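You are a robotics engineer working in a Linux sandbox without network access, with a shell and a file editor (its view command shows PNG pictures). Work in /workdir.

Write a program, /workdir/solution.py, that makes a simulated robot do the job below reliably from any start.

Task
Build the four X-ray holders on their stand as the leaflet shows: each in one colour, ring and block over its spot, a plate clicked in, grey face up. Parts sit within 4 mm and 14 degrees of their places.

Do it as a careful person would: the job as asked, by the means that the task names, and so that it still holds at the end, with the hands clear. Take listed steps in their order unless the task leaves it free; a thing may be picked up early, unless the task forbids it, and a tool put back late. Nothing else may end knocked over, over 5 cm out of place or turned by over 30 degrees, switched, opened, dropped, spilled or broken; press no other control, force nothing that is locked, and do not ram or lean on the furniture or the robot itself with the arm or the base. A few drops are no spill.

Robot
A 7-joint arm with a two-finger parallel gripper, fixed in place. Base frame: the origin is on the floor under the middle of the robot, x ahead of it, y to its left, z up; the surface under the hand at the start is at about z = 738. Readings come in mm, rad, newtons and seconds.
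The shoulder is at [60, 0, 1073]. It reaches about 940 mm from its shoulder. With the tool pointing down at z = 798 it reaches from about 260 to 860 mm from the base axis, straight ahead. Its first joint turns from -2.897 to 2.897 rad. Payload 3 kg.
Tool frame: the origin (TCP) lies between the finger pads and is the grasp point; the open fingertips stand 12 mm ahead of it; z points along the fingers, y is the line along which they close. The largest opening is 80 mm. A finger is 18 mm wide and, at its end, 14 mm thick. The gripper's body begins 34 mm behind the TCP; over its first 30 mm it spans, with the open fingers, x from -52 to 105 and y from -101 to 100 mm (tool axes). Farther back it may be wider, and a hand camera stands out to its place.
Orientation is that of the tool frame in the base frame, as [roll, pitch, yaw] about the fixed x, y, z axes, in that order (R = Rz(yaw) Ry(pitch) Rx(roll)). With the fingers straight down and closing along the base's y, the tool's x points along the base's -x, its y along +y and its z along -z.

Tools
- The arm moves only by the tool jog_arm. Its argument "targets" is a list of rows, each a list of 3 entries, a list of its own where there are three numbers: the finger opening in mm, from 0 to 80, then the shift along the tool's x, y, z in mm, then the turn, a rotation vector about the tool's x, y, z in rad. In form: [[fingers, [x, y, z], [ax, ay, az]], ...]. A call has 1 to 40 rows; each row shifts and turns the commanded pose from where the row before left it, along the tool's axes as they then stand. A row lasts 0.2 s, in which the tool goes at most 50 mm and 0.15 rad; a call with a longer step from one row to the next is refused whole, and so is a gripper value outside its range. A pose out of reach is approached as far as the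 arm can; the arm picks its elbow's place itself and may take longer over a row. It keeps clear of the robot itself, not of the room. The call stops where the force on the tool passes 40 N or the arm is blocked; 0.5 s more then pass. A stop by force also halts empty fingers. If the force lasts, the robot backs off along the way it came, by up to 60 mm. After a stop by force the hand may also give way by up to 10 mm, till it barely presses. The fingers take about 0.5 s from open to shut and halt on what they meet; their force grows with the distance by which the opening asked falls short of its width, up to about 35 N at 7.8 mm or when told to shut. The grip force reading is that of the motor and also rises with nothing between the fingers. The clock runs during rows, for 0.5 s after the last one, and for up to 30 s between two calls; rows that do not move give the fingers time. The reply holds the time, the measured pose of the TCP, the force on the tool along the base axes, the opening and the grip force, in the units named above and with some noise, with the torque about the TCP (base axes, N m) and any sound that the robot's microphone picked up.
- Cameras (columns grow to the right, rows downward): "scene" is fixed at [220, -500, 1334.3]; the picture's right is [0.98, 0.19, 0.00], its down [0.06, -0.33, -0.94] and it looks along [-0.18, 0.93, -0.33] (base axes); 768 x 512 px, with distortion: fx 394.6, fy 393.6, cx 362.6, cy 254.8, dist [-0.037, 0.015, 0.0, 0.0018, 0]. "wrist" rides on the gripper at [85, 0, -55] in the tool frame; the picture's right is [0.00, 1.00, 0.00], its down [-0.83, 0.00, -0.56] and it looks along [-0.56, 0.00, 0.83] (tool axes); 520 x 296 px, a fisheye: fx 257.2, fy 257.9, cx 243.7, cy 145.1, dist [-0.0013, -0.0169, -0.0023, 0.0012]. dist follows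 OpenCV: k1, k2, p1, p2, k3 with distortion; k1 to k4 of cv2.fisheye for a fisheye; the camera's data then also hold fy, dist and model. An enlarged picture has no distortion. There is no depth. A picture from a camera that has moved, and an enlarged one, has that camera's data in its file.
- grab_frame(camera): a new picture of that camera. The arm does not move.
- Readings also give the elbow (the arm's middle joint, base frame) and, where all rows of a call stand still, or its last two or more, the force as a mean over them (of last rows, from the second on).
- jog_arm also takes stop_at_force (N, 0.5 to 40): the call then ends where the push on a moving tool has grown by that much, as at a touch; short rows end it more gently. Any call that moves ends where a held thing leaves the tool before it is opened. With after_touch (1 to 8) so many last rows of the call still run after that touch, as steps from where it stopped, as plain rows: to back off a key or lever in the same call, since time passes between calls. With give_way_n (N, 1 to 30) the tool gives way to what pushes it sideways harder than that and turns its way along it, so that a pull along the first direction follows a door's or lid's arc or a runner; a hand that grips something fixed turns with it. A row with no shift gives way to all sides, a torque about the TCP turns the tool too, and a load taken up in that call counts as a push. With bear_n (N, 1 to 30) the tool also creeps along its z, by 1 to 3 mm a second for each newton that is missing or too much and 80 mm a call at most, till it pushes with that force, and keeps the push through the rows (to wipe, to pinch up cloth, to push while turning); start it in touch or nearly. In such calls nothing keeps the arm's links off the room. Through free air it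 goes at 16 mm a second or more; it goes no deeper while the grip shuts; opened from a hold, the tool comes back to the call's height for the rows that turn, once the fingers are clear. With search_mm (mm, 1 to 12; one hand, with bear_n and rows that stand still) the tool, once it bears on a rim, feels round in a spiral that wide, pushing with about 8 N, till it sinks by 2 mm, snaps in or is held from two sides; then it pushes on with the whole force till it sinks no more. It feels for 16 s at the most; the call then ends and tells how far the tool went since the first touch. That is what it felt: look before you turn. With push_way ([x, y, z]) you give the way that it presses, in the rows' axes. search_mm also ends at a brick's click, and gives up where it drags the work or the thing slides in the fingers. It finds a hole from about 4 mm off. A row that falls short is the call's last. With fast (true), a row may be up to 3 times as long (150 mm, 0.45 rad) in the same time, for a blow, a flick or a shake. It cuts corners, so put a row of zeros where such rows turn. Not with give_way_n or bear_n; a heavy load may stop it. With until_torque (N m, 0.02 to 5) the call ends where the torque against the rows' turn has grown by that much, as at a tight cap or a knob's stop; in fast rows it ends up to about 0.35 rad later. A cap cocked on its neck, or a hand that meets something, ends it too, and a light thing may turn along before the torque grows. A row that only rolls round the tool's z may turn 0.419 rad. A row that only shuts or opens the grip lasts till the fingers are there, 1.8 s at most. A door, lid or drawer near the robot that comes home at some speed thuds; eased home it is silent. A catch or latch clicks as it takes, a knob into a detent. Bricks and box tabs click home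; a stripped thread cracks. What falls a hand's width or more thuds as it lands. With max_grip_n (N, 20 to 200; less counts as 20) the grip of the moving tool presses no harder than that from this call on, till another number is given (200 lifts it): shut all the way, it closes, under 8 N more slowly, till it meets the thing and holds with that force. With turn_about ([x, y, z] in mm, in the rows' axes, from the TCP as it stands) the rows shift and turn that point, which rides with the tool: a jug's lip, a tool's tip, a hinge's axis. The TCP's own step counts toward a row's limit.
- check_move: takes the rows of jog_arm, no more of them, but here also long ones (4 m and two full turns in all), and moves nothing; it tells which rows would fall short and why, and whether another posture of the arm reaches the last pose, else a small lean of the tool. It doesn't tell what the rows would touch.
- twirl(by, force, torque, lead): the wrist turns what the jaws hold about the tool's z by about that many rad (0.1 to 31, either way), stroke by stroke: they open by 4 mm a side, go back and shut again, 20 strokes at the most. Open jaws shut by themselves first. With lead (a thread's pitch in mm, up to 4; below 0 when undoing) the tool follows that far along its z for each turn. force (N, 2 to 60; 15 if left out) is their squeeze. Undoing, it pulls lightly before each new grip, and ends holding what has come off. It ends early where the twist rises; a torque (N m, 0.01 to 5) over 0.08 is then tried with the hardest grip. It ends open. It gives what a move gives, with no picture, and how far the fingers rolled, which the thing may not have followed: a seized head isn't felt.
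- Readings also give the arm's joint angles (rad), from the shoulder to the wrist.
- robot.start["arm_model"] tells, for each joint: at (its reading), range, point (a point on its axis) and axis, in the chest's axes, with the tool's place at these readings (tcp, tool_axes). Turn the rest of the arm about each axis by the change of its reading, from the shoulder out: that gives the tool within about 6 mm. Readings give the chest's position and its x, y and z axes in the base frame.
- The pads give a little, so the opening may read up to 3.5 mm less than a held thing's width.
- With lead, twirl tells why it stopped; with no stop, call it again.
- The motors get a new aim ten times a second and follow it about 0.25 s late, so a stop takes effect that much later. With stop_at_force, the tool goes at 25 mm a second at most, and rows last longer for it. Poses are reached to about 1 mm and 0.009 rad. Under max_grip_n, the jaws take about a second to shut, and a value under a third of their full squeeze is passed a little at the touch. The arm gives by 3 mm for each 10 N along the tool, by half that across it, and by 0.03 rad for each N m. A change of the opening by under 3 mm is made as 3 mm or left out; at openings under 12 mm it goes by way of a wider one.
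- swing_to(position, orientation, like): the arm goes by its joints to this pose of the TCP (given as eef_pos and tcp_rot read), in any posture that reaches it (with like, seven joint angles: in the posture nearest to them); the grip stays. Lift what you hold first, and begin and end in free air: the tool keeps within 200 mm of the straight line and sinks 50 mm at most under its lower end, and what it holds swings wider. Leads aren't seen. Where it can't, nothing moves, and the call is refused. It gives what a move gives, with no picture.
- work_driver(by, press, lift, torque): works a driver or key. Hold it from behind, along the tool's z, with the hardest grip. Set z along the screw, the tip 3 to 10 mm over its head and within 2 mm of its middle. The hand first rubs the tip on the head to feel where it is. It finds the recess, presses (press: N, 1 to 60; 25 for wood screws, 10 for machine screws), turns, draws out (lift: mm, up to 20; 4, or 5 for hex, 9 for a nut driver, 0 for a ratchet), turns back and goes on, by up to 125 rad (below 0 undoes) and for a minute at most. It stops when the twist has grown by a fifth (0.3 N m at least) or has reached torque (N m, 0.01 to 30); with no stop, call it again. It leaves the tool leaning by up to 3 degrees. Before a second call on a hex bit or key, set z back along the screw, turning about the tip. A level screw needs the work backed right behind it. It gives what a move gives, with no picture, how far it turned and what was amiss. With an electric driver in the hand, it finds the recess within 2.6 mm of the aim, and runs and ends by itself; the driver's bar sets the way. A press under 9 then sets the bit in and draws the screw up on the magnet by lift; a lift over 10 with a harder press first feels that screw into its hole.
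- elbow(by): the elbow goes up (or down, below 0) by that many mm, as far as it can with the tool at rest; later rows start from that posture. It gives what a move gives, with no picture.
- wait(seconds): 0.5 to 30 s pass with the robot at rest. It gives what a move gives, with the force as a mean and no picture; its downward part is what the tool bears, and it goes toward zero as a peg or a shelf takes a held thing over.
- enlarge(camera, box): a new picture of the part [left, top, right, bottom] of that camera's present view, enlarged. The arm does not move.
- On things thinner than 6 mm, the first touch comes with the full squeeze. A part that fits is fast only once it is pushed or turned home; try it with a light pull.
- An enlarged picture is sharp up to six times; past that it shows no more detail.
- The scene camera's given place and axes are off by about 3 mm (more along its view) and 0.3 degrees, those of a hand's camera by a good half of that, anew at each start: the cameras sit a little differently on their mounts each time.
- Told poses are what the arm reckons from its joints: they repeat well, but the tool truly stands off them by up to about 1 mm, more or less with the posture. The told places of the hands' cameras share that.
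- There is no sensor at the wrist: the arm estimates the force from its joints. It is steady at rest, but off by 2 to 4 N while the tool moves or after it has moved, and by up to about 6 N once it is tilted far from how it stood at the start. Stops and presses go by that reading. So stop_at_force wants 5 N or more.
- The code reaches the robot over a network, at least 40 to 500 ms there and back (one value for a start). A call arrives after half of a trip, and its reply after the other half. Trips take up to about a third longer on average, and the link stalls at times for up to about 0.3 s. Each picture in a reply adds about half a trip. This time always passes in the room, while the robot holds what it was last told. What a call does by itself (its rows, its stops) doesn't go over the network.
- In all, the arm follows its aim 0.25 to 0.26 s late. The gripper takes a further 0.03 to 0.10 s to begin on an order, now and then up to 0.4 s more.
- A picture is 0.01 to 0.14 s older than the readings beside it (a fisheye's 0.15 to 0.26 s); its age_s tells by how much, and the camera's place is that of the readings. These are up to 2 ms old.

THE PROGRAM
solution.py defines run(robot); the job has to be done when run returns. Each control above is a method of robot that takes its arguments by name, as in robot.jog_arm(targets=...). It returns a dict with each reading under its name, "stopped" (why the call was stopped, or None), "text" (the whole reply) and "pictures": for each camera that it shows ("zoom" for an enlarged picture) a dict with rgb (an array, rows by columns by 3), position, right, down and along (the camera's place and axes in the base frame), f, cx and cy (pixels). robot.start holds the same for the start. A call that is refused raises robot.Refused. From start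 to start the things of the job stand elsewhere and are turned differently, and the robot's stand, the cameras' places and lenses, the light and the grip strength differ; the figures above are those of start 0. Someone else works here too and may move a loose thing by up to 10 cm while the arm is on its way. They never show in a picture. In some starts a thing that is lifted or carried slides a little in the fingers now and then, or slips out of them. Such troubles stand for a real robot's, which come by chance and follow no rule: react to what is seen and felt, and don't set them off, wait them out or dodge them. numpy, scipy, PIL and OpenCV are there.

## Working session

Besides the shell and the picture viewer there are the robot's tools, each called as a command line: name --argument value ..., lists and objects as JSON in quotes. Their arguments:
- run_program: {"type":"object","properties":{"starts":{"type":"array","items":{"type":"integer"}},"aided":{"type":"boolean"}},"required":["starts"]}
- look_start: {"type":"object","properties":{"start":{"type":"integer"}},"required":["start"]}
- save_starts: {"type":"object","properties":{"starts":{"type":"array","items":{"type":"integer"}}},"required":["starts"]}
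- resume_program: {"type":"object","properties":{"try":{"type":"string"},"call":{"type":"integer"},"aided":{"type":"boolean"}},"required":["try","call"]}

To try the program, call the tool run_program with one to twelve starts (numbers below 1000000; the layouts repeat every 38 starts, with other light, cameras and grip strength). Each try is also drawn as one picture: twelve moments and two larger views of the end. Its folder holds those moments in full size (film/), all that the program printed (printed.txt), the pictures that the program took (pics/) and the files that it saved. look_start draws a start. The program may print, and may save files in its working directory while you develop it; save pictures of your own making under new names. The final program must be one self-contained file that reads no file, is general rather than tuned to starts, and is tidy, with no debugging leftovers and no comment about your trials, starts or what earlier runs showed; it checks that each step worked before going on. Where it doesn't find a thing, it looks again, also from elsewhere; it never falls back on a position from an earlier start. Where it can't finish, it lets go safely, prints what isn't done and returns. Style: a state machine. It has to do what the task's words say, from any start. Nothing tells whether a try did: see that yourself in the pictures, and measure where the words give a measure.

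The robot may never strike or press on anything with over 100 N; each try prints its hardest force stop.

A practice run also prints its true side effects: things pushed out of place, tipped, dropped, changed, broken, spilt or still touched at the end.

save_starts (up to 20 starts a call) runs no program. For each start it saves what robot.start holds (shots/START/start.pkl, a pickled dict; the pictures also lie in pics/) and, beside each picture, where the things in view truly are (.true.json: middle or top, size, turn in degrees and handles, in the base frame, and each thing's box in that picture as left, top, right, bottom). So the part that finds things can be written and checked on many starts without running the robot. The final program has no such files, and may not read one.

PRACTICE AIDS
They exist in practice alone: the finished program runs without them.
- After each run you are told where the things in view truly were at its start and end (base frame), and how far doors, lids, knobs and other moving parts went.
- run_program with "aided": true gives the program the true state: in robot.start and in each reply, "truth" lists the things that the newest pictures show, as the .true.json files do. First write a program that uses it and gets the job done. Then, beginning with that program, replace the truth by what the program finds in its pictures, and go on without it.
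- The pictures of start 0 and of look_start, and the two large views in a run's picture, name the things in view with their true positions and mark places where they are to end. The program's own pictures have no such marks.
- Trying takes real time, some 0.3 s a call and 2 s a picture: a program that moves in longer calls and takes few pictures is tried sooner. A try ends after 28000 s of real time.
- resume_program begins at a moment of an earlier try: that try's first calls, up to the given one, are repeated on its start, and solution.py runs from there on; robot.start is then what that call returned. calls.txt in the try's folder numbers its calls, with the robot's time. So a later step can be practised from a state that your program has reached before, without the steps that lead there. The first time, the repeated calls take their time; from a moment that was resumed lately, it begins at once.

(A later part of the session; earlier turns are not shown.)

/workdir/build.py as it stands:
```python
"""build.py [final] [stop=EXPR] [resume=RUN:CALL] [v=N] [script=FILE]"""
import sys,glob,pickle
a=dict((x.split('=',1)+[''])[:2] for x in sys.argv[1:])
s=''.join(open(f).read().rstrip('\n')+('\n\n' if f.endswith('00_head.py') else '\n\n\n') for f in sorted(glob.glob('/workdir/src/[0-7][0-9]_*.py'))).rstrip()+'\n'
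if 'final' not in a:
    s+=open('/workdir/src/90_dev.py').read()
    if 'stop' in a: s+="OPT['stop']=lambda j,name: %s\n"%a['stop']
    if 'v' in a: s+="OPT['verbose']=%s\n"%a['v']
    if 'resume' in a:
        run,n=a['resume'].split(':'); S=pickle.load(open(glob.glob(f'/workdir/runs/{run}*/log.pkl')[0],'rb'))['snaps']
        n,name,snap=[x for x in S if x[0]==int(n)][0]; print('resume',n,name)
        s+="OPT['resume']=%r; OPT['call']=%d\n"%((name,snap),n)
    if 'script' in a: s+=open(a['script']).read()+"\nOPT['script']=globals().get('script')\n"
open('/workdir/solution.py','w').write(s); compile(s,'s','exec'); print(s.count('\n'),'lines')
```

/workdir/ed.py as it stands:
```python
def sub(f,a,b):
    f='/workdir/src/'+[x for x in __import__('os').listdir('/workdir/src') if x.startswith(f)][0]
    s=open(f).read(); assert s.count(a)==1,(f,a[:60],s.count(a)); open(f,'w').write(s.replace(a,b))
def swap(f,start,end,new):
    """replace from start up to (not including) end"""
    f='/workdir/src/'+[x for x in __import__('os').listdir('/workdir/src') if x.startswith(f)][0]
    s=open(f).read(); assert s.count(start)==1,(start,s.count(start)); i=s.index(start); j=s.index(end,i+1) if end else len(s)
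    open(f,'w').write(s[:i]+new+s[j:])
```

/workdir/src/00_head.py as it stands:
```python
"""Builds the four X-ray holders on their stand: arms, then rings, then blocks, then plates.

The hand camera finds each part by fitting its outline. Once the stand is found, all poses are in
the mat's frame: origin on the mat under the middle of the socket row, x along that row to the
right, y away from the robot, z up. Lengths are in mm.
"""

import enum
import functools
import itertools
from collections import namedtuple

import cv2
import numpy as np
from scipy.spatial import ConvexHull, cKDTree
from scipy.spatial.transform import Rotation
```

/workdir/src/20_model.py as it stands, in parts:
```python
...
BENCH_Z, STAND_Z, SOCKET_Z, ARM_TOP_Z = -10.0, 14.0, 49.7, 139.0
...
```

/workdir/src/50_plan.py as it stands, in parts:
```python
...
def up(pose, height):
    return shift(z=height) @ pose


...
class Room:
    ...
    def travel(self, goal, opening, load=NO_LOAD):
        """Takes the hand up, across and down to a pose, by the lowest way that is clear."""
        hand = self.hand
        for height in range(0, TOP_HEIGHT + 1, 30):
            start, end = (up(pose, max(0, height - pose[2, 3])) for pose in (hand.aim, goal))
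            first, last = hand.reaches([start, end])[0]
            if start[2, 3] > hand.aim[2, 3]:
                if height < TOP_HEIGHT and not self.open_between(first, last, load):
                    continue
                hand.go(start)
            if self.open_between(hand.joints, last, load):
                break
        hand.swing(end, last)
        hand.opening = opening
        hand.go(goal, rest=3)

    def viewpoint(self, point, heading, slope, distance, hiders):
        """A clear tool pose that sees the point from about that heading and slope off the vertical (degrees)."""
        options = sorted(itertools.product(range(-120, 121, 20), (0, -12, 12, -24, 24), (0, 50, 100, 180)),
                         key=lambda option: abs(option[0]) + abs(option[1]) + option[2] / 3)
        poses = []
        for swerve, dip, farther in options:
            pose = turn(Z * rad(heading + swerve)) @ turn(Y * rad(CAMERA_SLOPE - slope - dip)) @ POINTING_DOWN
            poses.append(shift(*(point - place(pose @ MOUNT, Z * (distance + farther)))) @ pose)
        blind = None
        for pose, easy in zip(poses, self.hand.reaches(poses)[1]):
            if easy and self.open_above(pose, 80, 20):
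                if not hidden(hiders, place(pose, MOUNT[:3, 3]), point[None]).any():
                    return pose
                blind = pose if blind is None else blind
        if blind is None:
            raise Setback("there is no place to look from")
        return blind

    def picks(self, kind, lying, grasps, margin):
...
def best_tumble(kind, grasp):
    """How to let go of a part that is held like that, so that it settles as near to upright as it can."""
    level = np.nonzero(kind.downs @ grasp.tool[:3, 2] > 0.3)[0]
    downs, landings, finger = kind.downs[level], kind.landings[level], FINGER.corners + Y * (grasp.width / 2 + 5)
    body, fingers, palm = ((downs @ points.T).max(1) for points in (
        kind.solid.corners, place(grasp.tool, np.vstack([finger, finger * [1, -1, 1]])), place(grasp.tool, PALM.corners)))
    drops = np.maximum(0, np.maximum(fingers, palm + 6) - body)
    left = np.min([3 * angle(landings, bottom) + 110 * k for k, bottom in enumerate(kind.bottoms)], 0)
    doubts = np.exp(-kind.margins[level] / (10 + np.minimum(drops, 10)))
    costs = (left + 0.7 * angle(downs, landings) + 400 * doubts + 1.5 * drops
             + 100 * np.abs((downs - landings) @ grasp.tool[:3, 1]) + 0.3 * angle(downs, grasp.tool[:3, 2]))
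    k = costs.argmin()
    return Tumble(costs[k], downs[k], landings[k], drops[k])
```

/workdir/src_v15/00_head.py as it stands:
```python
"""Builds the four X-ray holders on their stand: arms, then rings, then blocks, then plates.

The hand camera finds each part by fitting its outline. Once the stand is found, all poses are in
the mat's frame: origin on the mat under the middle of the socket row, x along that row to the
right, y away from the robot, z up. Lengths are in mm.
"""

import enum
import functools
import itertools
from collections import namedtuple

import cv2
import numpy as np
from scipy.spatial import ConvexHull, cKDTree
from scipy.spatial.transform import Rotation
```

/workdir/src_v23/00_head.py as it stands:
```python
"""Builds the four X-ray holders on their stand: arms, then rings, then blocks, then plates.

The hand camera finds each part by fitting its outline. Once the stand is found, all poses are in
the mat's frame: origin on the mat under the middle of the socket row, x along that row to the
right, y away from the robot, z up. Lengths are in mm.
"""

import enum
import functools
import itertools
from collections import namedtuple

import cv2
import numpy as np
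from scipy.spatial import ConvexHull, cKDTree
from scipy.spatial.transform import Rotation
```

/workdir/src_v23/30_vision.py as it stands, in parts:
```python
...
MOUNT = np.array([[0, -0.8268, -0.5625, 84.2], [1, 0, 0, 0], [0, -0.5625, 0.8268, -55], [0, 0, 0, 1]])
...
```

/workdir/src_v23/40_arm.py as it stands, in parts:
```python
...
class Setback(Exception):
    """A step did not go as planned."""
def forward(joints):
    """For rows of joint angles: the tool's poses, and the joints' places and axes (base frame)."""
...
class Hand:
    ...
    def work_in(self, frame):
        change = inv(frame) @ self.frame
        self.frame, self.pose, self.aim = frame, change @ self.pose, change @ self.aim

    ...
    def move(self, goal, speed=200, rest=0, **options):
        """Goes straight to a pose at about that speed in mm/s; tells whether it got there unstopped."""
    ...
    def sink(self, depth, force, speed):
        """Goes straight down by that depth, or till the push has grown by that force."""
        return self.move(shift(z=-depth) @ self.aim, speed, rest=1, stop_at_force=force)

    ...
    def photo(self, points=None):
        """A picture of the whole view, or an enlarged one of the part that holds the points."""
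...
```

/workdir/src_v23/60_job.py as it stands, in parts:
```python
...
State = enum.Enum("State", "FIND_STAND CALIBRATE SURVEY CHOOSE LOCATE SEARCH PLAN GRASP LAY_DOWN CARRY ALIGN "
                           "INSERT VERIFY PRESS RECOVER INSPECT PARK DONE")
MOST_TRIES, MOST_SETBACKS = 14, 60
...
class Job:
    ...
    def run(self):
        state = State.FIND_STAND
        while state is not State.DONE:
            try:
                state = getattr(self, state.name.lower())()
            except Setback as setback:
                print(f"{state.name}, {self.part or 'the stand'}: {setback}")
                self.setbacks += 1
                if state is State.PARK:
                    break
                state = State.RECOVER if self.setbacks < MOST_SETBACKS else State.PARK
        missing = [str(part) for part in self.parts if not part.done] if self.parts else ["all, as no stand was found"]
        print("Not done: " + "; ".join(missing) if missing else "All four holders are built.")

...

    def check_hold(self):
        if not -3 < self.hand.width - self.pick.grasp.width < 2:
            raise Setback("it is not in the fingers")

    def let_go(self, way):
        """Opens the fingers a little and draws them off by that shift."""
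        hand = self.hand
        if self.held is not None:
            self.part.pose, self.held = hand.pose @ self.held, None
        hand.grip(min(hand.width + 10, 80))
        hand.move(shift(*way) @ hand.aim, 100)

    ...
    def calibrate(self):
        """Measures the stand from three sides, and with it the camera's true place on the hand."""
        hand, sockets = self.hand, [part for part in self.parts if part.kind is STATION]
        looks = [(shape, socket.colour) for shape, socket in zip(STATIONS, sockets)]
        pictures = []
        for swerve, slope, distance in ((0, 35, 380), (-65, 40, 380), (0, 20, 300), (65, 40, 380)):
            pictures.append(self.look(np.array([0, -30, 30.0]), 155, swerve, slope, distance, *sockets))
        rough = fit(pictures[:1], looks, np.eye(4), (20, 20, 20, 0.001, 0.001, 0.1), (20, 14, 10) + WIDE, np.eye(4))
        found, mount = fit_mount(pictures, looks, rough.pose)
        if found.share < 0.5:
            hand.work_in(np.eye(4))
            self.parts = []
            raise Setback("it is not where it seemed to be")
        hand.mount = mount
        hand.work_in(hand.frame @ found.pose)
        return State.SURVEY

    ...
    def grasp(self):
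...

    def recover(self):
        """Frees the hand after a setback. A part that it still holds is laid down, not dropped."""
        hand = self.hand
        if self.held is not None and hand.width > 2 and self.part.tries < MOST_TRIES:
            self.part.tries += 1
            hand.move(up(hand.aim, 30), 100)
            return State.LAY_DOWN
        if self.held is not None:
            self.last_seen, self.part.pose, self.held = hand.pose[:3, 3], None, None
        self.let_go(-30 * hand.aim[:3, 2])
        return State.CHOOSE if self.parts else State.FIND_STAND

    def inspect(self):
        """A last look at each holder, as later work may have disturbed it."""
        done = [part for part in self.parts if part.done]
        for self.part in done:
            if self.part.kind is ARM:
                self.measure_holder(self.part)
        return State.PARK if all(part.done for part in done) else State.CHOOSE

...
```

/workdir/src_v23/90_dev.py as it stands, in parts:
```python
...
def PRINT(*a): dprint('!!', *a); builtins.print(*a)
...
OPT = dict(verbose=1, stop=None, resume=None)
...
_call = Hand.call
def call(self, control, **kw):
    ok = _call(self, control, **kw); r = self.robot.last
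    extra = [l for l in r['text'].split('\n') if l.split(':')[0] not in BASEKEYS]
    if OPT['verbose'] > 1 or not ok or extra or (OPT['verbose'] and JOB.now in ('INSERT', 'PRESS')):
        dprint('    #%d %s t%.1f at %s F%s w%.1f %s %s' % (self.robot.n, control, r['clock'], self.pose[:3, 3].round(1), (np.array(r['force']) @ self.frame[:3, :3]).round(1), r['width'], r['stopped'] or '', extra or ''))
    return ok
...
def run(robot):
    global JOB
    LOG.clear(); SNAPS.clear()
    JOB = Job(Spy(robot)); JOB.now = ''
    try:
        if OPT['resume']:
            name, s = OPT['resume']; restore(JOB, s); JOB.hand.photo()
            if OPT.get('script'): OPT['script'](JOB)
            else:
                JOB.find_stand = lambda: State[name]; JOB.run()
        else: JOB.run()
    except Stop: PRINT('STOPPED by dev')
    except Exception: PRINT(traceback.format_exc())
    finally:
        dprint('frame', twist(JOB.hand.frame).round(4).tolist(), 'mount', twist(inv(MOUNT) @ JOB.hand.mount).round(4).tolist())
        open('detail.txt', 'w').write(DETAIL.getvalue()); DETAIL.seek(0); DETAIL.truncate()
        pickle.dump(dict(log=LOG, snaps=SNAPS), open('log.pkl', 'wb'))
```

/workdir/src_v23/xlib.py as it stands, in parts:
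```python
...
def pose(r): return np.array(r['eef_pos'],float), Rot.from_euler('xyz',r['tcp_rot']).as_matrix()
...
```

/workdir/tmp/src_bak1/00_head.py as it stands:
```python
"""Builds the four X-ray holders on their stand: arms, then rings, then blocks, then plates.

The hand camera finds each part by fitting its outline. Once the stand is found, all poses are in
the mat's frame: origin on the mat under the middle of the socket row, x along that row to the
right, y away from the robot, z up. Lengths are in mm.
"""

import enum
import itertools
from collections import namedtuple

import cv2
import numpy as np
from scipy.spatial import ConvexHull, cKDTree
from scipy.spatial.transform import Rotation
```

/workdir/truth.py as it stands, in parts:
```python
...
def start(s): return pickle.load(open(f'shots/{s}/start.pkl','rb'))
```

```bash
cd /workdir && cat > tmp/e.py <<'EOF'
from ed import *
sub('50','400 * doubts + 1.5 * drops\n','400 * doubts + drops * (1.5 + drops / 20)\n')
sub('50','''        if blind is None:
            raise Setback("there is no place to look from")
        return blind
''','''        return self.hand.aim if blind is None else blind
''')
sub('50','''"""A clear tool pose that sees the point from about that heading and slope off the vertical (degrees)."""''','''"""The clear tool pose that best sees the point from about that heading and slope off the vertical (degrees)."""''')
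sub('60','''                if state is State.PARK:
                    break
                state = State.RECOVER if self.setbacks < MOST_SETBACKS else State.PARK
''','''                state = State.DONE if state in (State.RECOVER, State.PARK) else State.RECOVER
''')
sub('60','''        hand = self.hand
        picture = hand.photo()
''','''        hand, self.parts = self.hand, []
        hand.work_in(np.eye(4))
        picture = hand.photo()
''')
sub('60','''            hand.work_in(np.eye(4))
            self.parts = []
            raise''','''            raise''')
swap('60','    def recover(self):','    def inspect(self):','''    def recover(self):
        """Frees the hand after a setback. A part that it still holds is laid down, not dropped."""
        hand, part, going_on = self.hand, self.part, self.setbacks < MOST_SETBACKS
        if self.held is not None and not self.is_holding():
            self.last_seen, part.pose, self.held = hand.pose[:3, 3], None, None
        elif self.held is not None and going_on and part.tries < MOST_TRIES + 2:
            part.tries += 1
            hand.move(up(hand.aim, 30), 100)
            return State.LAY_DOWN
        elif self.held is not None:
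            hand.sink(hand.pose[2, 3] - BENCH_Z, 6, 25)
        self.let_go(-30 * hand.aim[:3, 2])
        if not going_on:
            return State.PARK
        return State.FIND_STAND if hand.mount is MOUNT else State.CHOOSE

''')
sub('60','''    def check_hold(self):
        if not -3 < self.hand.width - self.pick.grasp.width < 2:
            raise Setback("it is not in the fingers")
''','''    def is_holding(self):
        return self.hand.width > 0.6

    def check_hold(self):
        if not (self.is_holding() and -3 < self.hand.width - self.pick.grasp.width < 2):
            raise Setback("it does not lie in the fingers as it should")
''')
sub('90','''def call(self, control, **kw):
    ok = _call(self, control, **kw); r = self.robot.last
''','''RNG = np.random.default_rng(0)
def call(self, control, **kw):
    p = OPT.get('chaos', {}).get(JOB.part.kind.name, 0) if JOB.held is not None and self.width > 0.6 and JOB.part.tries < 5 and JOB.now in ('GRASP', 'CARRY', 'ALIGN') else 0
    if control != 'wait' and RNG.random() < p * (1 if control == 'swing_to' else 0.04 if JOB.now == 'ALIGN' else 0.3):
        if control == 'swing_to':
            q = self.joints + (np.array(kw['like']) - self.joints) * RNG.uniform(.1, 1); T = forward(q[None])[0][0]
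            _call(self, control, position=T[:3, 3].tolist(), like=q.tolist(), orientation=Rotation.from_matrix(T[:3, :3]).as_euler('xyz').tolist())
        else: _call(self, control, **dict(kw, targets=kw['targets'][:RNG.integers(1, len(kw['targets']) + 1)]))
        z = [0, 0, 0]; _call(self, 'jog_arm', targets=[[min(80, self.width + 14), z, z]] * 3 + [[0, z, z]] * 2)
        self.aim, self.steady = self.pose, False
        PRINT('  CHAOS #%d drops %s at %s, w %.1f' % (self.robot.n, JOB.part, self.pose[:3, 3].round(), self.width)); return False
    ok = _call(self, control, **kw); r = self.robot.last
''')
sub('90','''    global JOB
''','''    global JOB, RNG
    RNG = np.random.default_rng(OPT.get('seed', 0) + int(abs(robot.start['eef_pos'][0]) * 10))
''')
EOF
./py tmp/e.py; sed -i "s/    if 'v' in a:/    if 'chaos' in a: s+=\"OPT['chaos']=dict(%s); OPT['seed']=%s\\\\n\"%(a['chaos'],a.get('seed',0))\n    if 'v' in a:/" build.py; cat build.py | grep chaos; grep -h " w0\.\| w-0\| w1\.\| w2\." runs/0{15,21,22}_start1/detail.txt | cut -c1-200 | head -20; grep -n "w3\.\|w4\." runs/015_start3/detail.txt | head -3
```

```text
    if 'chaos' in a: s+="OPT['chaos']=dict(%s); OPT['seed']=%s\n"%(a['chaos'],a.get('seed',0))
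    #452 jog_arm t756.5 at [-256.6 -211.2  180.6] F[ 0.3 -1.  -0.9] w0.0 stopped in row 3: the held thing left the tool; the commanded pose is now the measured one ['stopped in row 3: the held thing l
    #182 swing_to t301.0 at [-264.2 -189.9   56.8] F[ 1.1 -0.6 -0.4] w0.0 the held thing left the tool; the commanded pose is now the measured one ['stopped: the held thing left the tool; the commande
    #199 jog_arm t331.7 at [-263.3 -183.3   61.8] F[-0.  -1.2 -0.4] w0.0 stopped in row 4: the held thing left the tool; the commanded pose is now the measured one ['stopped in row 4: the held thing l
    #239 jog_arm t402.9 at [-278.  -149.8   59.7] F[ 0.4 -1.6 -1.9] w0.0 stopped in row 4: the held thing left the tool; the commanded pose is now the measured one ['stopped in row 4: the held thing l
54:    #48 jog_arm t106.6 at [-39.8  -2.3 129.1] F[ 2.  -0.6  1.4] w4.0  
76:    #80 jog_arm t162.2 at [116.2  -1.3 129.1] F[ 1.6 -1.1  3.1] w4.0  
98:    #112 jog_arm t214.9 at [-116.9   -3.1  128.7] F[ 0.8 -0.8  2.4] w4.0  
```

```bash
cd /workdir && python3 build.py chaos=arm=.3,ring=.3,block=.3,plate=.3
```

```text
1669 lines
```

run_program --starts '[4,5]' --aided true

```text
start 4: the program ran to its end; ended at 1786 s after 1158 calls; force stops 1, the hardest at 40 N; side effects: none; picture: runs/024_start4/film.png
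truly, at the start (base frame, mm): teal collared arm middle [425.0, 543.0, 816.0], turned -39.0 degrees; teal aiming ring middle [697.0, 468.0, 763.0], turned -39.0 degrees; teal holder block middle [740.0, 238.0, 750.0], turned 86.0 degrees; orange collared arm middle [378.0, 485.0, 816.0], turned -39.0 degrees; orange aiming ring middle [304.0, 789.0, 763.0], turned -39.0 degrees; orange holder block middle [545.0, 287.0, 760.0], turned -161.0 degrees; purple collared arm middle [375.0, 584.0, 816.0], turned -39.0 degrees; purple aiming ring middle [779.0, 312.0, 753.0], turned 133.0 degrees; purple holder block middle [205.0, 576.0, 760.0], turned -68.0 degrees; green collared arm middle [327.0, 526.0, 816.0], turned -39.0 degrees; green aiming ring middle [375.0, 729.0, 763.0], turned -54.0 degrees; green holder block middle [270.0, 670.0, 760.0], turned -98.0 degrees; sleeved plate middle [495.0, 486.0, 764.0], turned -39.0 degrees; sleeved plate middle [444.0, 424.0, 764.0], turned -39.0 degrees; sleeved plate middle [553.0, 438.0, 764.0], turned -39.0 degrees; sleeved plate middle [502.0, 376.0, 764.0], turned -39.0 degrees
truly, at the end (base frame, mm): teal aiming ring middle [437.0, 664.0, 829.0], turned -39.0 degrees; teal holder block middle [438.0, 667.0, 889.0], turned -39.0 degrees; orange collared arm middle [517.0, 639.0, 830.0], turned 141.0 degrees; orange aiming ring middle [498.0, 615.0, 829.0], turned -39.0 degrees; orange holder block middle [499.0, 617.0, 889.0], turned -39.0 degrees; purple collared arm middle [578.0, 589.0, 830.0], turned -129.0 degrees; purple aiming ring middle [558.0, 566.0, 829.0], turned -39.0 degrees; purple holder block middle [559.0, 568.0, 889.0], turned -39.0 degrees; green collared arm middle [566.0, 624.0, 772.0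], turned -10.0 degrees; green aiming ring middle [375.0, 729.0, 763.0], turned -54.0 degrees; green holder block middle [270.0, 670.0, 760.0], turned -98.0 degrees; sleeved plate middle [554.0, 560.0, 904.0], turned 140.0 degrees; sleeved plate middle [432.0, 660.0, 904.0], turned -39.0 degrees; sleeved plate middle [553.0, 438.0, 764.0], turned -39.0 degrees; sleeved plate middle [493.0, 610.0, 904.0], turned -39.0 degrees; holder stand middle [530.0, 593.0, 779.0], turned -39.0 degrees
  CHAOS #88 drops the orange holder's arm at [-45. -86. 281.], w 0.0
CARRY, the orange holder's arm: the arm stopped on its way
  CHAOS #160 drops the green holder's arm at [ 40. -50. 273.], w 0.0
CARRY, the green holder's arm: the arm stopped on its way
GRASP, the green holder's arm: it does not lie in the fingers as it should
  CHAOS #216 drops the teal holder's arm at [ -50. -135.  180.], w 0.0
CARRY, the teal holder's arm: the arm stopped on its way
GRASP, the green holder's arm: it does not lie in the fingers as it should
GRASP, the green holder's arm: it does not lie in the fingers as it should
GRASP, the green holder's arm: it does not lie in the fingers as it should
GRASP, the green holder's arm: it has moved
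PLAN, the green holder's arm: there is no room to grip it
GRASP, the green holder's arm: it does not lie in the fingers as it should
GRASP, the green holder's arm: it does not lie in the fingers as it should
GRASP, the green holder's arm: it has moved
GRASP, the green holder's arm: it does not lie in the fingers as it should
GRASP, the green holder's arm: it does not lie in the fingers as it should
  CHAOS #483 drops the purple holder's ring at [ 366. -119.   36.], w 0.0
GRASP, the purple holder's ring: the arm stopped on its way
  CHAOS #534 drops the orange holder's ring at [-263.   16.  181.], w 0.0
CARRY, the orange holder's ring: the arm stopped on its way
  CHAOS #559 drops the orange holder's ring at [-39.  -3. 164.], w 11.0
ALIGN, the orange holder's ring: the arm stopped on its way
  CHAOS #669 drops the purple holder's block at [-231. -229.   52.], w 0.0
GRASP, the purple holder's block: the arm stopped on its way
  CHAOS #783 drops the teal holder's block at [-117.   -1.  168.], w 21.3
ALIGN, the teal holder's block: the arm stopped on its way
PLAN, the purple holder's plate: there is no room to grip it
GRASP, the purple holder's plate: it has moved
GRASP, the purple holder's plate: the fingers met something
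GRASP, the purple holder's plate: the fingers met something
Not done: the green holder's arm; the green holder's ring; the green holder's block; the green holder's plate

start 5: the program ran to its end; ended at 2016 s after 1269 calls; force stops 0; side effects: none; picture: runs/024_start5/film.png
truly, at the start (base frame, mm): teal collared arm middle [426.0, 466.0, 814.0], turned -39.0 degrees; teal aiming ring middle [642.0, 327.0, 760.0], turned -131.0 degrees; teal holder block middle [825.0, 256.0, 748.0], turned 81.0 degrees; orange collared arm middle [379.0, 407.0, 814.0], turned -39.0 degrees; orange aiming ring middle [303.0, 712.0, 760.0], turned -39.0 degrees; orange holder block middle [554.0, 244.0, 758.0], turned 22.0 degrees; purple collared arm middle [375.0, 506.0, 814.0], turned -39.0 degrees; purple aiming ring middle [770.0, 335.0, 760.0], turned -39.0 degrees; purple holder block middle [274.0, 574.0, 758.0], turned 106.0 degrees; green collared arm middle [328.0, 448.0, 814.0], turned -39.0 degrees; green aiming ring middle [374.0, 654.0, 760.0], turned -39.0 degrees; green holder block middle [188.0, 521.0, 758.0], turned 40.0 degrees; sleeved plate middle [496.0, 409.0, 762.0], turned -39.0 degrees; sleeved plate middle [446.0, 347.0, 762.0], turned -39.0 degrees; sleeved plate middle [554.0, 362.0, 762.0], turned -39.0 degrees; sleeved plate middle [504.0, 300.0, 762.0], turned -39.0 degrees
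truly, at the end (base frame, mm): teal collared arm middle [457.0, 611.0, 828.0], turned -129.0 degrees; teal aiming ring middle [438.0, 587.0, 826.0], turned -39.0 degrees; teal holder block middle [440.0, 589.0, 886.0], turned -39.0 degrees; orange collared arm middle [518.0, 562.0, 828.0], turned 51.0 degrees; orange aiming ring middle [542.0, 543.0, 826.0], turned 51.0 degrees; orange holder block middle [541.0, 545.0, 886.0], turned 51.0 degrees; purple collared arm middle [579.0, 513.0, 828.0], turned -39.0 degrees; purple aiming ring middle [770.0, 335.0, 760.0], turned -39.0 degrees; purple holder block middle [274.0, 574.0, 758.0], turned 106.0 degrees; green collared arm middle [639.0, 464.0, 828.0], turned 141.0 degrees; green aiming ring middle [619.0, 441.0, 826.0], turned -39.0 degrees; green holder block middle [620.0, 443.0, 886.0], turned -39.0 degrees; sleeved plate middle [496.0, 409.0, 762.0], turned -39.0 degrees; sleeved plate middle [434.0, 581.0, 902.0], turned -38.0 degrees; sleeved plate middle [536.0, 372.0, 758.0], turned -38.0 degrees; sleeved plate middle [499.0, 301.0, 762.0], turned -34.0 degrees
EARCH, the purple holder's arm: it is nowhere to be seen
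  CHAOS #321 drops the teal holder's arm at [ -49. -135.  123.], w 3.1
GRASP, the teal holder's arm: the arm stopped on its way
  CHAOS #368 drops the teal holder's arm at [ 255. -197.  213.], w 0.0
CARRY, the teal holder's arm: the arm stopped on its way
GRASP, the teal holder's arm: the fingers met something
CARRY, the teal holder's arm: the arm stopped on its way
GRASP, the teal holder's arm: it has moved
  CHAOS #586 drops the teal holder's ring at [-80.  -0. 181.], w 0.0
CARRY, the teal holder's ring: the arm stopped on its way
GRASP, the green holder's ring: the arm stopped on its way
  CHAOS #696 drops the green holder's ring at [-187. -195.   45.], w 0.0
GRASP, the green holder's ring: the arm stopped on its way
GRASP, the green holder's ring: it has moved
  CHAOS #829 drops the orange holder's block at [ 155. -184.  211.], w 0.0
CARRY, the orange holder's block: the arm stopped on its way
  CHAOS #850 drops the orange holder's block at [-39.   3. 188.], w 0.0
CARRY, the orange holder's block: the arm stopped on its way
SEARCH, the orange holder's block: it is nowhere to be seen
SEARCH, the orange holder's block: it is nowhere to be seen
SEARCH, the orange holder's block: it is nowhere to be seen
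  CHAOS #1011 drops the teal holder's block at [ 157. -125.  216.], w 0.0
CARRY, the teal holder's block: the arm stopped on its way
  CHAOS #1033 drops the teal holder's block at [ 136. -130.  211.], w 0.0
CARRY, the teal holder's block: the arm stopped on its way
  CHAOS #1087 drops the teal holder's plate at [  41. -213.  147.], w 0.0
CARRY, the teal holder's plate: the arm stopped on its way
PLAN, the green holder's plate: there is no room to grip it
PLAN, the green holder's plate: there is no room to grip it
PLAN, the green holder's plate: there is no room to grip it
PLAN, the green holder's plate: there is no room to grip it
PLAN, the green holder's plate: there is no room to grip it
PLAN, the orange holder's ring: there is no room to grip it
PLAN, the orange holder's ring: there is no room to grip it
PLAN, the orange holder's ring: there is no room to grip it
PLAN, the orange holder's ring: there is no room to grip it
PLAN, the orange holder's ring: there is no room to grip it
Not done: the orange holder's ring; the orange holder's block; the orange holder's plate; the purple holder's arm; the purple holder's ring; the purple holder's block; the purple holder's plate; the green holder's plate
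```

```bash
cd /workdir; head -20 runs/024_start5/printed.txt; grep -n "CHAOS #160" -A75 runs/024_start4/detail.txt | cut -c1-200
```

```text
  CHAOS #94 drops the green holder's arm at [ 46. -39. 280.], w 0.0
CARRY, the green holder's arm: the arm stopped on its way
  CHAOS #210 drops the purple holder's arm at [ 38.  -1. 187.], w 0.0
CARRY, the purple holder's arm: the arm stopped on its way
SEARCH, the purple holder's arm: it is nowhere to be seen
SEARCH, the purple holder's arm: it is nowhere to be seen
SEARCH, the purple holder's arm: it is nowhere to be seen
  CHAOS #321 drops the teal holder's arm at [ -49. -135.  123.], w 3.1
GRASP, the teal holder's arm: the arm stopped on its way
  CHAOS #368 drops the teal holder's arm at [ 255. -197.  213.], w 0.0
CARRY, the teal holder's arm: the arm stopped on its way
GRASP, the teal holder's arm: the fingers met something
CARRY, the teal holder's arm: the arm stopped on its way
GRASP, the teal holder's arm: it has moved
  CHAOS #586 drops the teal holder's ring at [-80.  -0. 181.], w 0.0
CARRY, the teal holder's ring: the arm stopped on its way
GRASP, the green holder's ring: the arm stopped on its way
  CHAOS #696 drops the green holder's ring at [-187. -195.   45.], w 0.0
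GRASP, the green holder's ring: the arm stopped on its way
GRASP, the green holder's ring: it has moved
102:!!   CHAOS #160 drops the green holder's arm at [ 40. -50. 273.], w 0.0
103-CARRY the green holder's arm calls 157-160 t280 cpu 0.2
104-!! CARRY, the green holder's arm: the arm stopped on its way
105-RECOVER the green holder's arm calls 160-162 t282 cpu 0.0
106-LOCATE the green holder's arm calls 162-162 t282 cpu 0.0
107-    TRUTH [ 3.5 15.8 19.7] tilt 116 mine None
108-SEARCH the green holder's arm calls 162-174 t298 cpu 2.3
109-    fit green arm pics [43] x9 share 0.66 n197 [-14.63  48.03  14.4 ] r[80.1 20.7 23.8]
110-    fit green arm pics [45, 46] x1 share 0.56 n396 [-15.47  46.47  14.87] r[79.9 22.1 25.1]
111-    fit green arm pics [46] x9 share 0.81 n196 [ 31.15 -33.1   32.26] r[  33.8 -125.   -97.1]
112-    fit green arm pics [46, 45] x10 share 0.76 n393 [-12.21  42.25  10.32] r[68.3 17.9 25.9]
113-    fit green arm pics [45] x9 share 0.82 n195 [ 38.26 -30.13  32.99] r[  40.1 -120.9  -93.4]
114-    TRUTH [ 3.5 15.8 19.7] tilt 116 mine [16.7 -8.8 31.8]
115-PLAN the green holder's arm calls 174-174 t298 cpu 1.1
116-    pick cost 10.3 opening 18 tilt 58 pad [  0.   -0.7 112.4] dir [ 0.    0.21 -0.98] tumble False
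117-GRASP the green holder's arm calls 174-180 t313 cpu 0.3
118-    fit green arm pics [47] x1 share 0.89 n196 [-12.26  42.2   10.28] r[ -23.1   88.3 -126.2]
119-!! GRASP, the green holder's arm: it does not lie in the fingers as it should
120-RECOVER the green holder's arm calls 180-182 t316 cpu 0.0
121-LOCATE the orange holder's arm calls 182-189 t328 cpu 1.7
122-    fit orange arm pics [48, 49] x1 share 0.87 n403 [ 230.73 -143.35    9.61] r[ -39.2  107.2 -101.3]
123-    fit orange arm pics [49] x9 share 0.96 n199 [ 230.7  -143.32    9.53] r[89.  32.6 30.9]
124-    fit orange arm pics [49, 48] x10 share 0.84 n414 [ 230.55 -143.53   10.11] r[89.5 33.  31. ]
125-    fit orange arm pics [48] x9 share 0.73 n197 [ 240.78 -139.32   -9.29] r[68.3 16.4 23.1]
126-    TRUTH [ 271.9 -191.1    5.7] tilt 93 mine [ 271.1 -191.     6.1]
127-PLAN the orange holder's arm calls 189-189 t328 cpu 1.6
128-    pick cost 17.9 opening 18 tilt 3 pad [ 0.  -3.5 94. ] dir [ 0.  1. -0.] tumble True
129-GRASP the orange holder's arm calls 189-195 t341 cpu 0.1
130-    fit orange arm pics [50] x1 share 0.93 n198 [ 230.64 -143.42    9.56] r[ -39.1  107.2 -101.4]
131-LAY_DOWN the orange holder's arm calls 195-202 t350 cpu 0.3
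132-    fit orange arm pics [51] x1 share 0.99 n120 [ 230.7  -143.49   43.73] r[ -39.2  107.6 -100.9]
133-LOCATE the teal holder's arm calls 202-208 t359 cpu 0.2
134-    fit teal arm pics [52, 53] x1 share 0.98 n331 [ -49.87 -133.22   -0.23] r[-0.2  0.1 -0. ]
135-    TRUTH [ -49.2 -133.1   61.7] tilt 0 mine [ -49.7 -133.    62.3]
136-PLAN the teal holder's arm calls 208-208 t359 cpu 0.6
137-    pick cost 2.7 opening 18 tilt 18 pad [  0.   -1.1 112.3] dir [ 0.    0.31 -0.95] tumble False
138-GRASP the teal holder's arm calls 208-214 t370 cpu 0.1
139-    fit teal arm pics [54] x1 share 1.00 n174 [ -49.93 -133.28   -0.24] r[-0.2  0.1  0. ]
140-!!   CHAOS #216 drops the teal holder's arm at [ -50. -135.  180.], w 0.0
141-CARRY the teal holder's arm calls 214-216 t372 cpu 0.1
142-!! CARRY, the teal holder's arm: the arm stopped on its way
143-RECOVER the teal holder's arm calls 216-218 t375 cpu 0.0
144-LOCATE the teal holder's arm calls 218-218 t375 cpu 0.0
145-    TRUTH [ -49.2 -133.1   61.7] tilt 0 mine None
146-SEARCH the teal holder's arm calls 218-230 t392 cpu 0.8
147-    fit teal arm pics [55] x9 share 0.88 n154 [ -50.14 -133.07    0.  ] r[-0.1  0.3 -0. ]
148-    fit teal arm pics [57, 58] x1 share 0.99 n331 [ -50.01 -133.08   -0.2 ] r[-0.2  0.2  0. ]
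149-    TRUTH [ -49.2 -133.1   61.7] tilt 0 mine [ -49.8 -132.8   62.3]
150-PLAN the teal holder's arm calls 230-230 t392 cpu 0.6
151-    pick cost 2.7 opening 18 tilt 18 pad [  0.   -1.1 112.3] dir [ 0.    0.31 -0.95] tumble False
152-GRASP the teal holder's arm calls 230-236 t402 cpu 0.1
153-    fit teal arm pics [59] x1 share 0.97 n174 [ -50.06 -133.04   -0.18] r[-0.2  0.2 -0. ]
154-CARRY the teal holder's arm calls 236-239 t406 cpu 0.1
155-ALIGN the teal holder's arm calls 239-246 t412 cpu 0.2
156-    fit teal arm pics [60] x1 share 0.98 n180 [-116.38   -0.96   71.13] r[-0.5 -0.2  0.2]
157-    fit teal socket pics [60] x1 share 1.00 n67 [-116.98   -0.02   -0.  ] r[ 0.  0. -0.]
158-    fit teal arm pics [61] x1 share 1.00 n182 [-116.45    0.98   58.15] r[ 0.9 -0.2  0.1]
159-    fit teal socket pics [61] x1 share 1.00 n62 [-116.94   -0.06   -0.01] r[ 0.  0. -0.]
160-    held vs grasp [ 0.26  0.34 -0.1 ] r[ 0.4 -0.  -0. ] seat [-116.94   -0.06   13.99] r[ 0.  0. -0.] now [-117.51   -0.89   52.09] r[ 0.9 -0.1 -0. ]
161-    TRUTH [-116.9   -1.2  114.6] tilt 0 mine [-117.6   -1.9  114.6]
162-    #247 jog_arm t414.8 at [-117.3   -2.7  129. ] F[ 1.1 -0.6  3.5] w4.2  
163-    #248 jog_arm t416.2 at [-117.8   -3.2  127.1] F[-0.2 -0.2  0.8] w14.1  
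164-    #249 jog_arm t417.3 at [-117.5   -3.5  157.3] F[ 1.1  0.  -0.7] w14.1  
165-INSERT the teal holder's arm calls 246-249 t417 cpu 0.0
166-VERIFY the teal holder's arm calls 249-256 t426 cpu 0.2
167-    fit teal arm pics [62, 63] x1 share 0.93 n311 [-117.04   -0.05   13.97] r[-0.1  0.  -0. ]
168-    TRUTH [-116.2   -0.6   75.6] tilt 0 mine [-117.     0.1   76.5]
169-LOCATE the purple holder's arm calls 256-262 t435 cpu 0.2
170-    fit purple arm pics [64, 65] x1 share 0.97 n332 [-114.97 -133.56   -0.2 ] r[-0.3  0.2  0. ]
171-    TRUTH [-113.9 -133.    61.6] tilt 0 mine [-114.7 -133.3   62.3]
172-PLAN the purple holder's arm calls 262-262 t435 cpu 1.0
173-    pick cost 2.7 opening 18 tilt 18 pad [  0.   -1.1 112.3] dir [ 0.    0.31 -0.95] tumble False
174-GRASP the purple holder's arm calls 262-268 t445 cpu 0.1
175-    fit purple arm pics [66] x1 share 0.99 n174 [-114.93 -133.61   -0.18] r[-0.1  0.3 90. ]
176-CARRY the purple holder's arm calls 268-271 t451 cpu 0.2
177-ALIGN the purple holder's arm calls 271-278 t456 cpu 0.2
```

View /workdir/runs/024_start4/film.png

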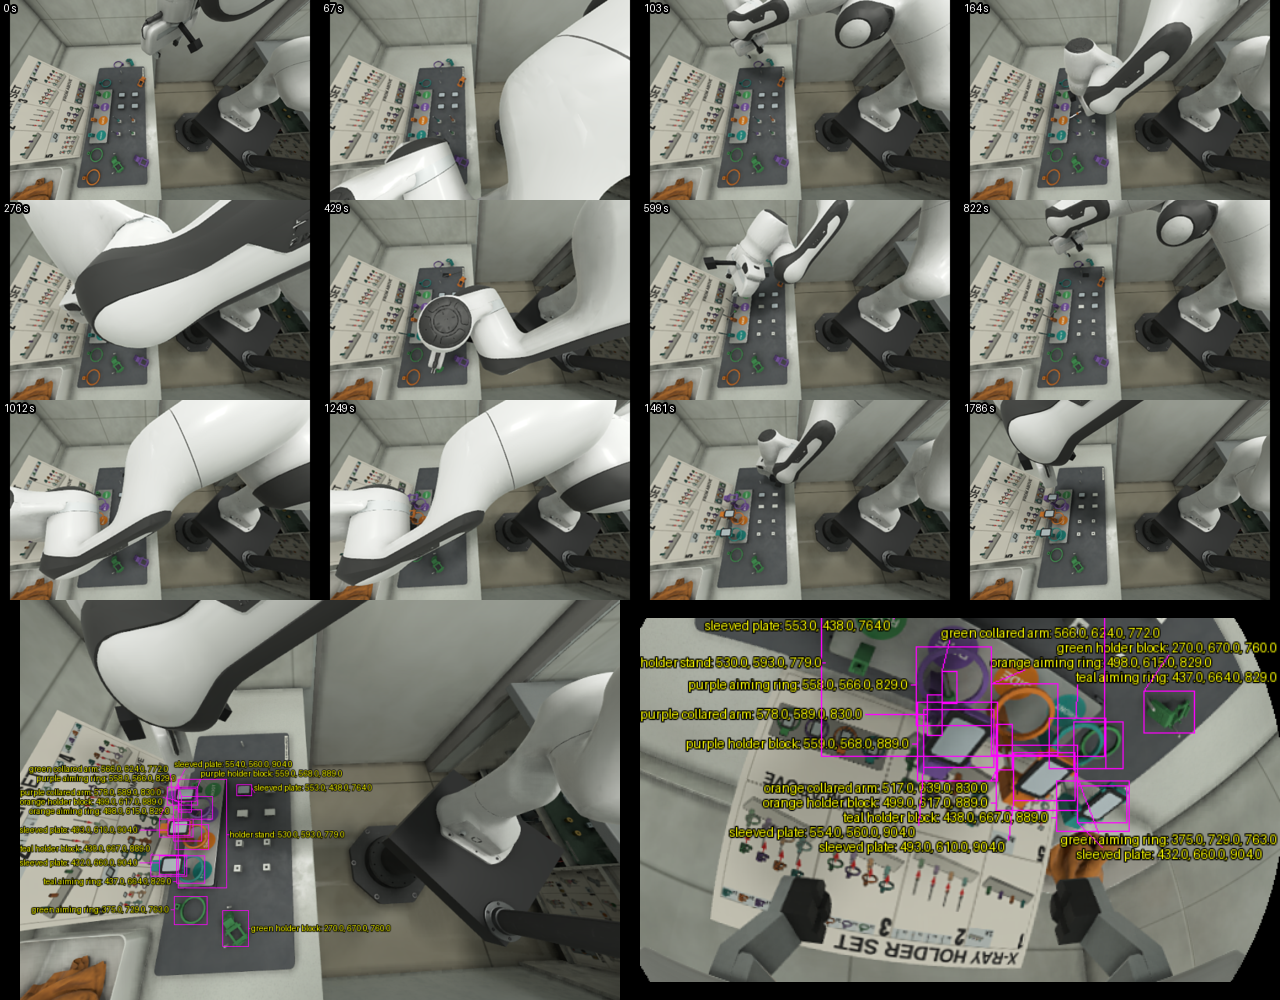

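```bash
cd /workdir && ./py show.py 024_start4 43,45,46,47 2 1
```

```text
(no output)
```

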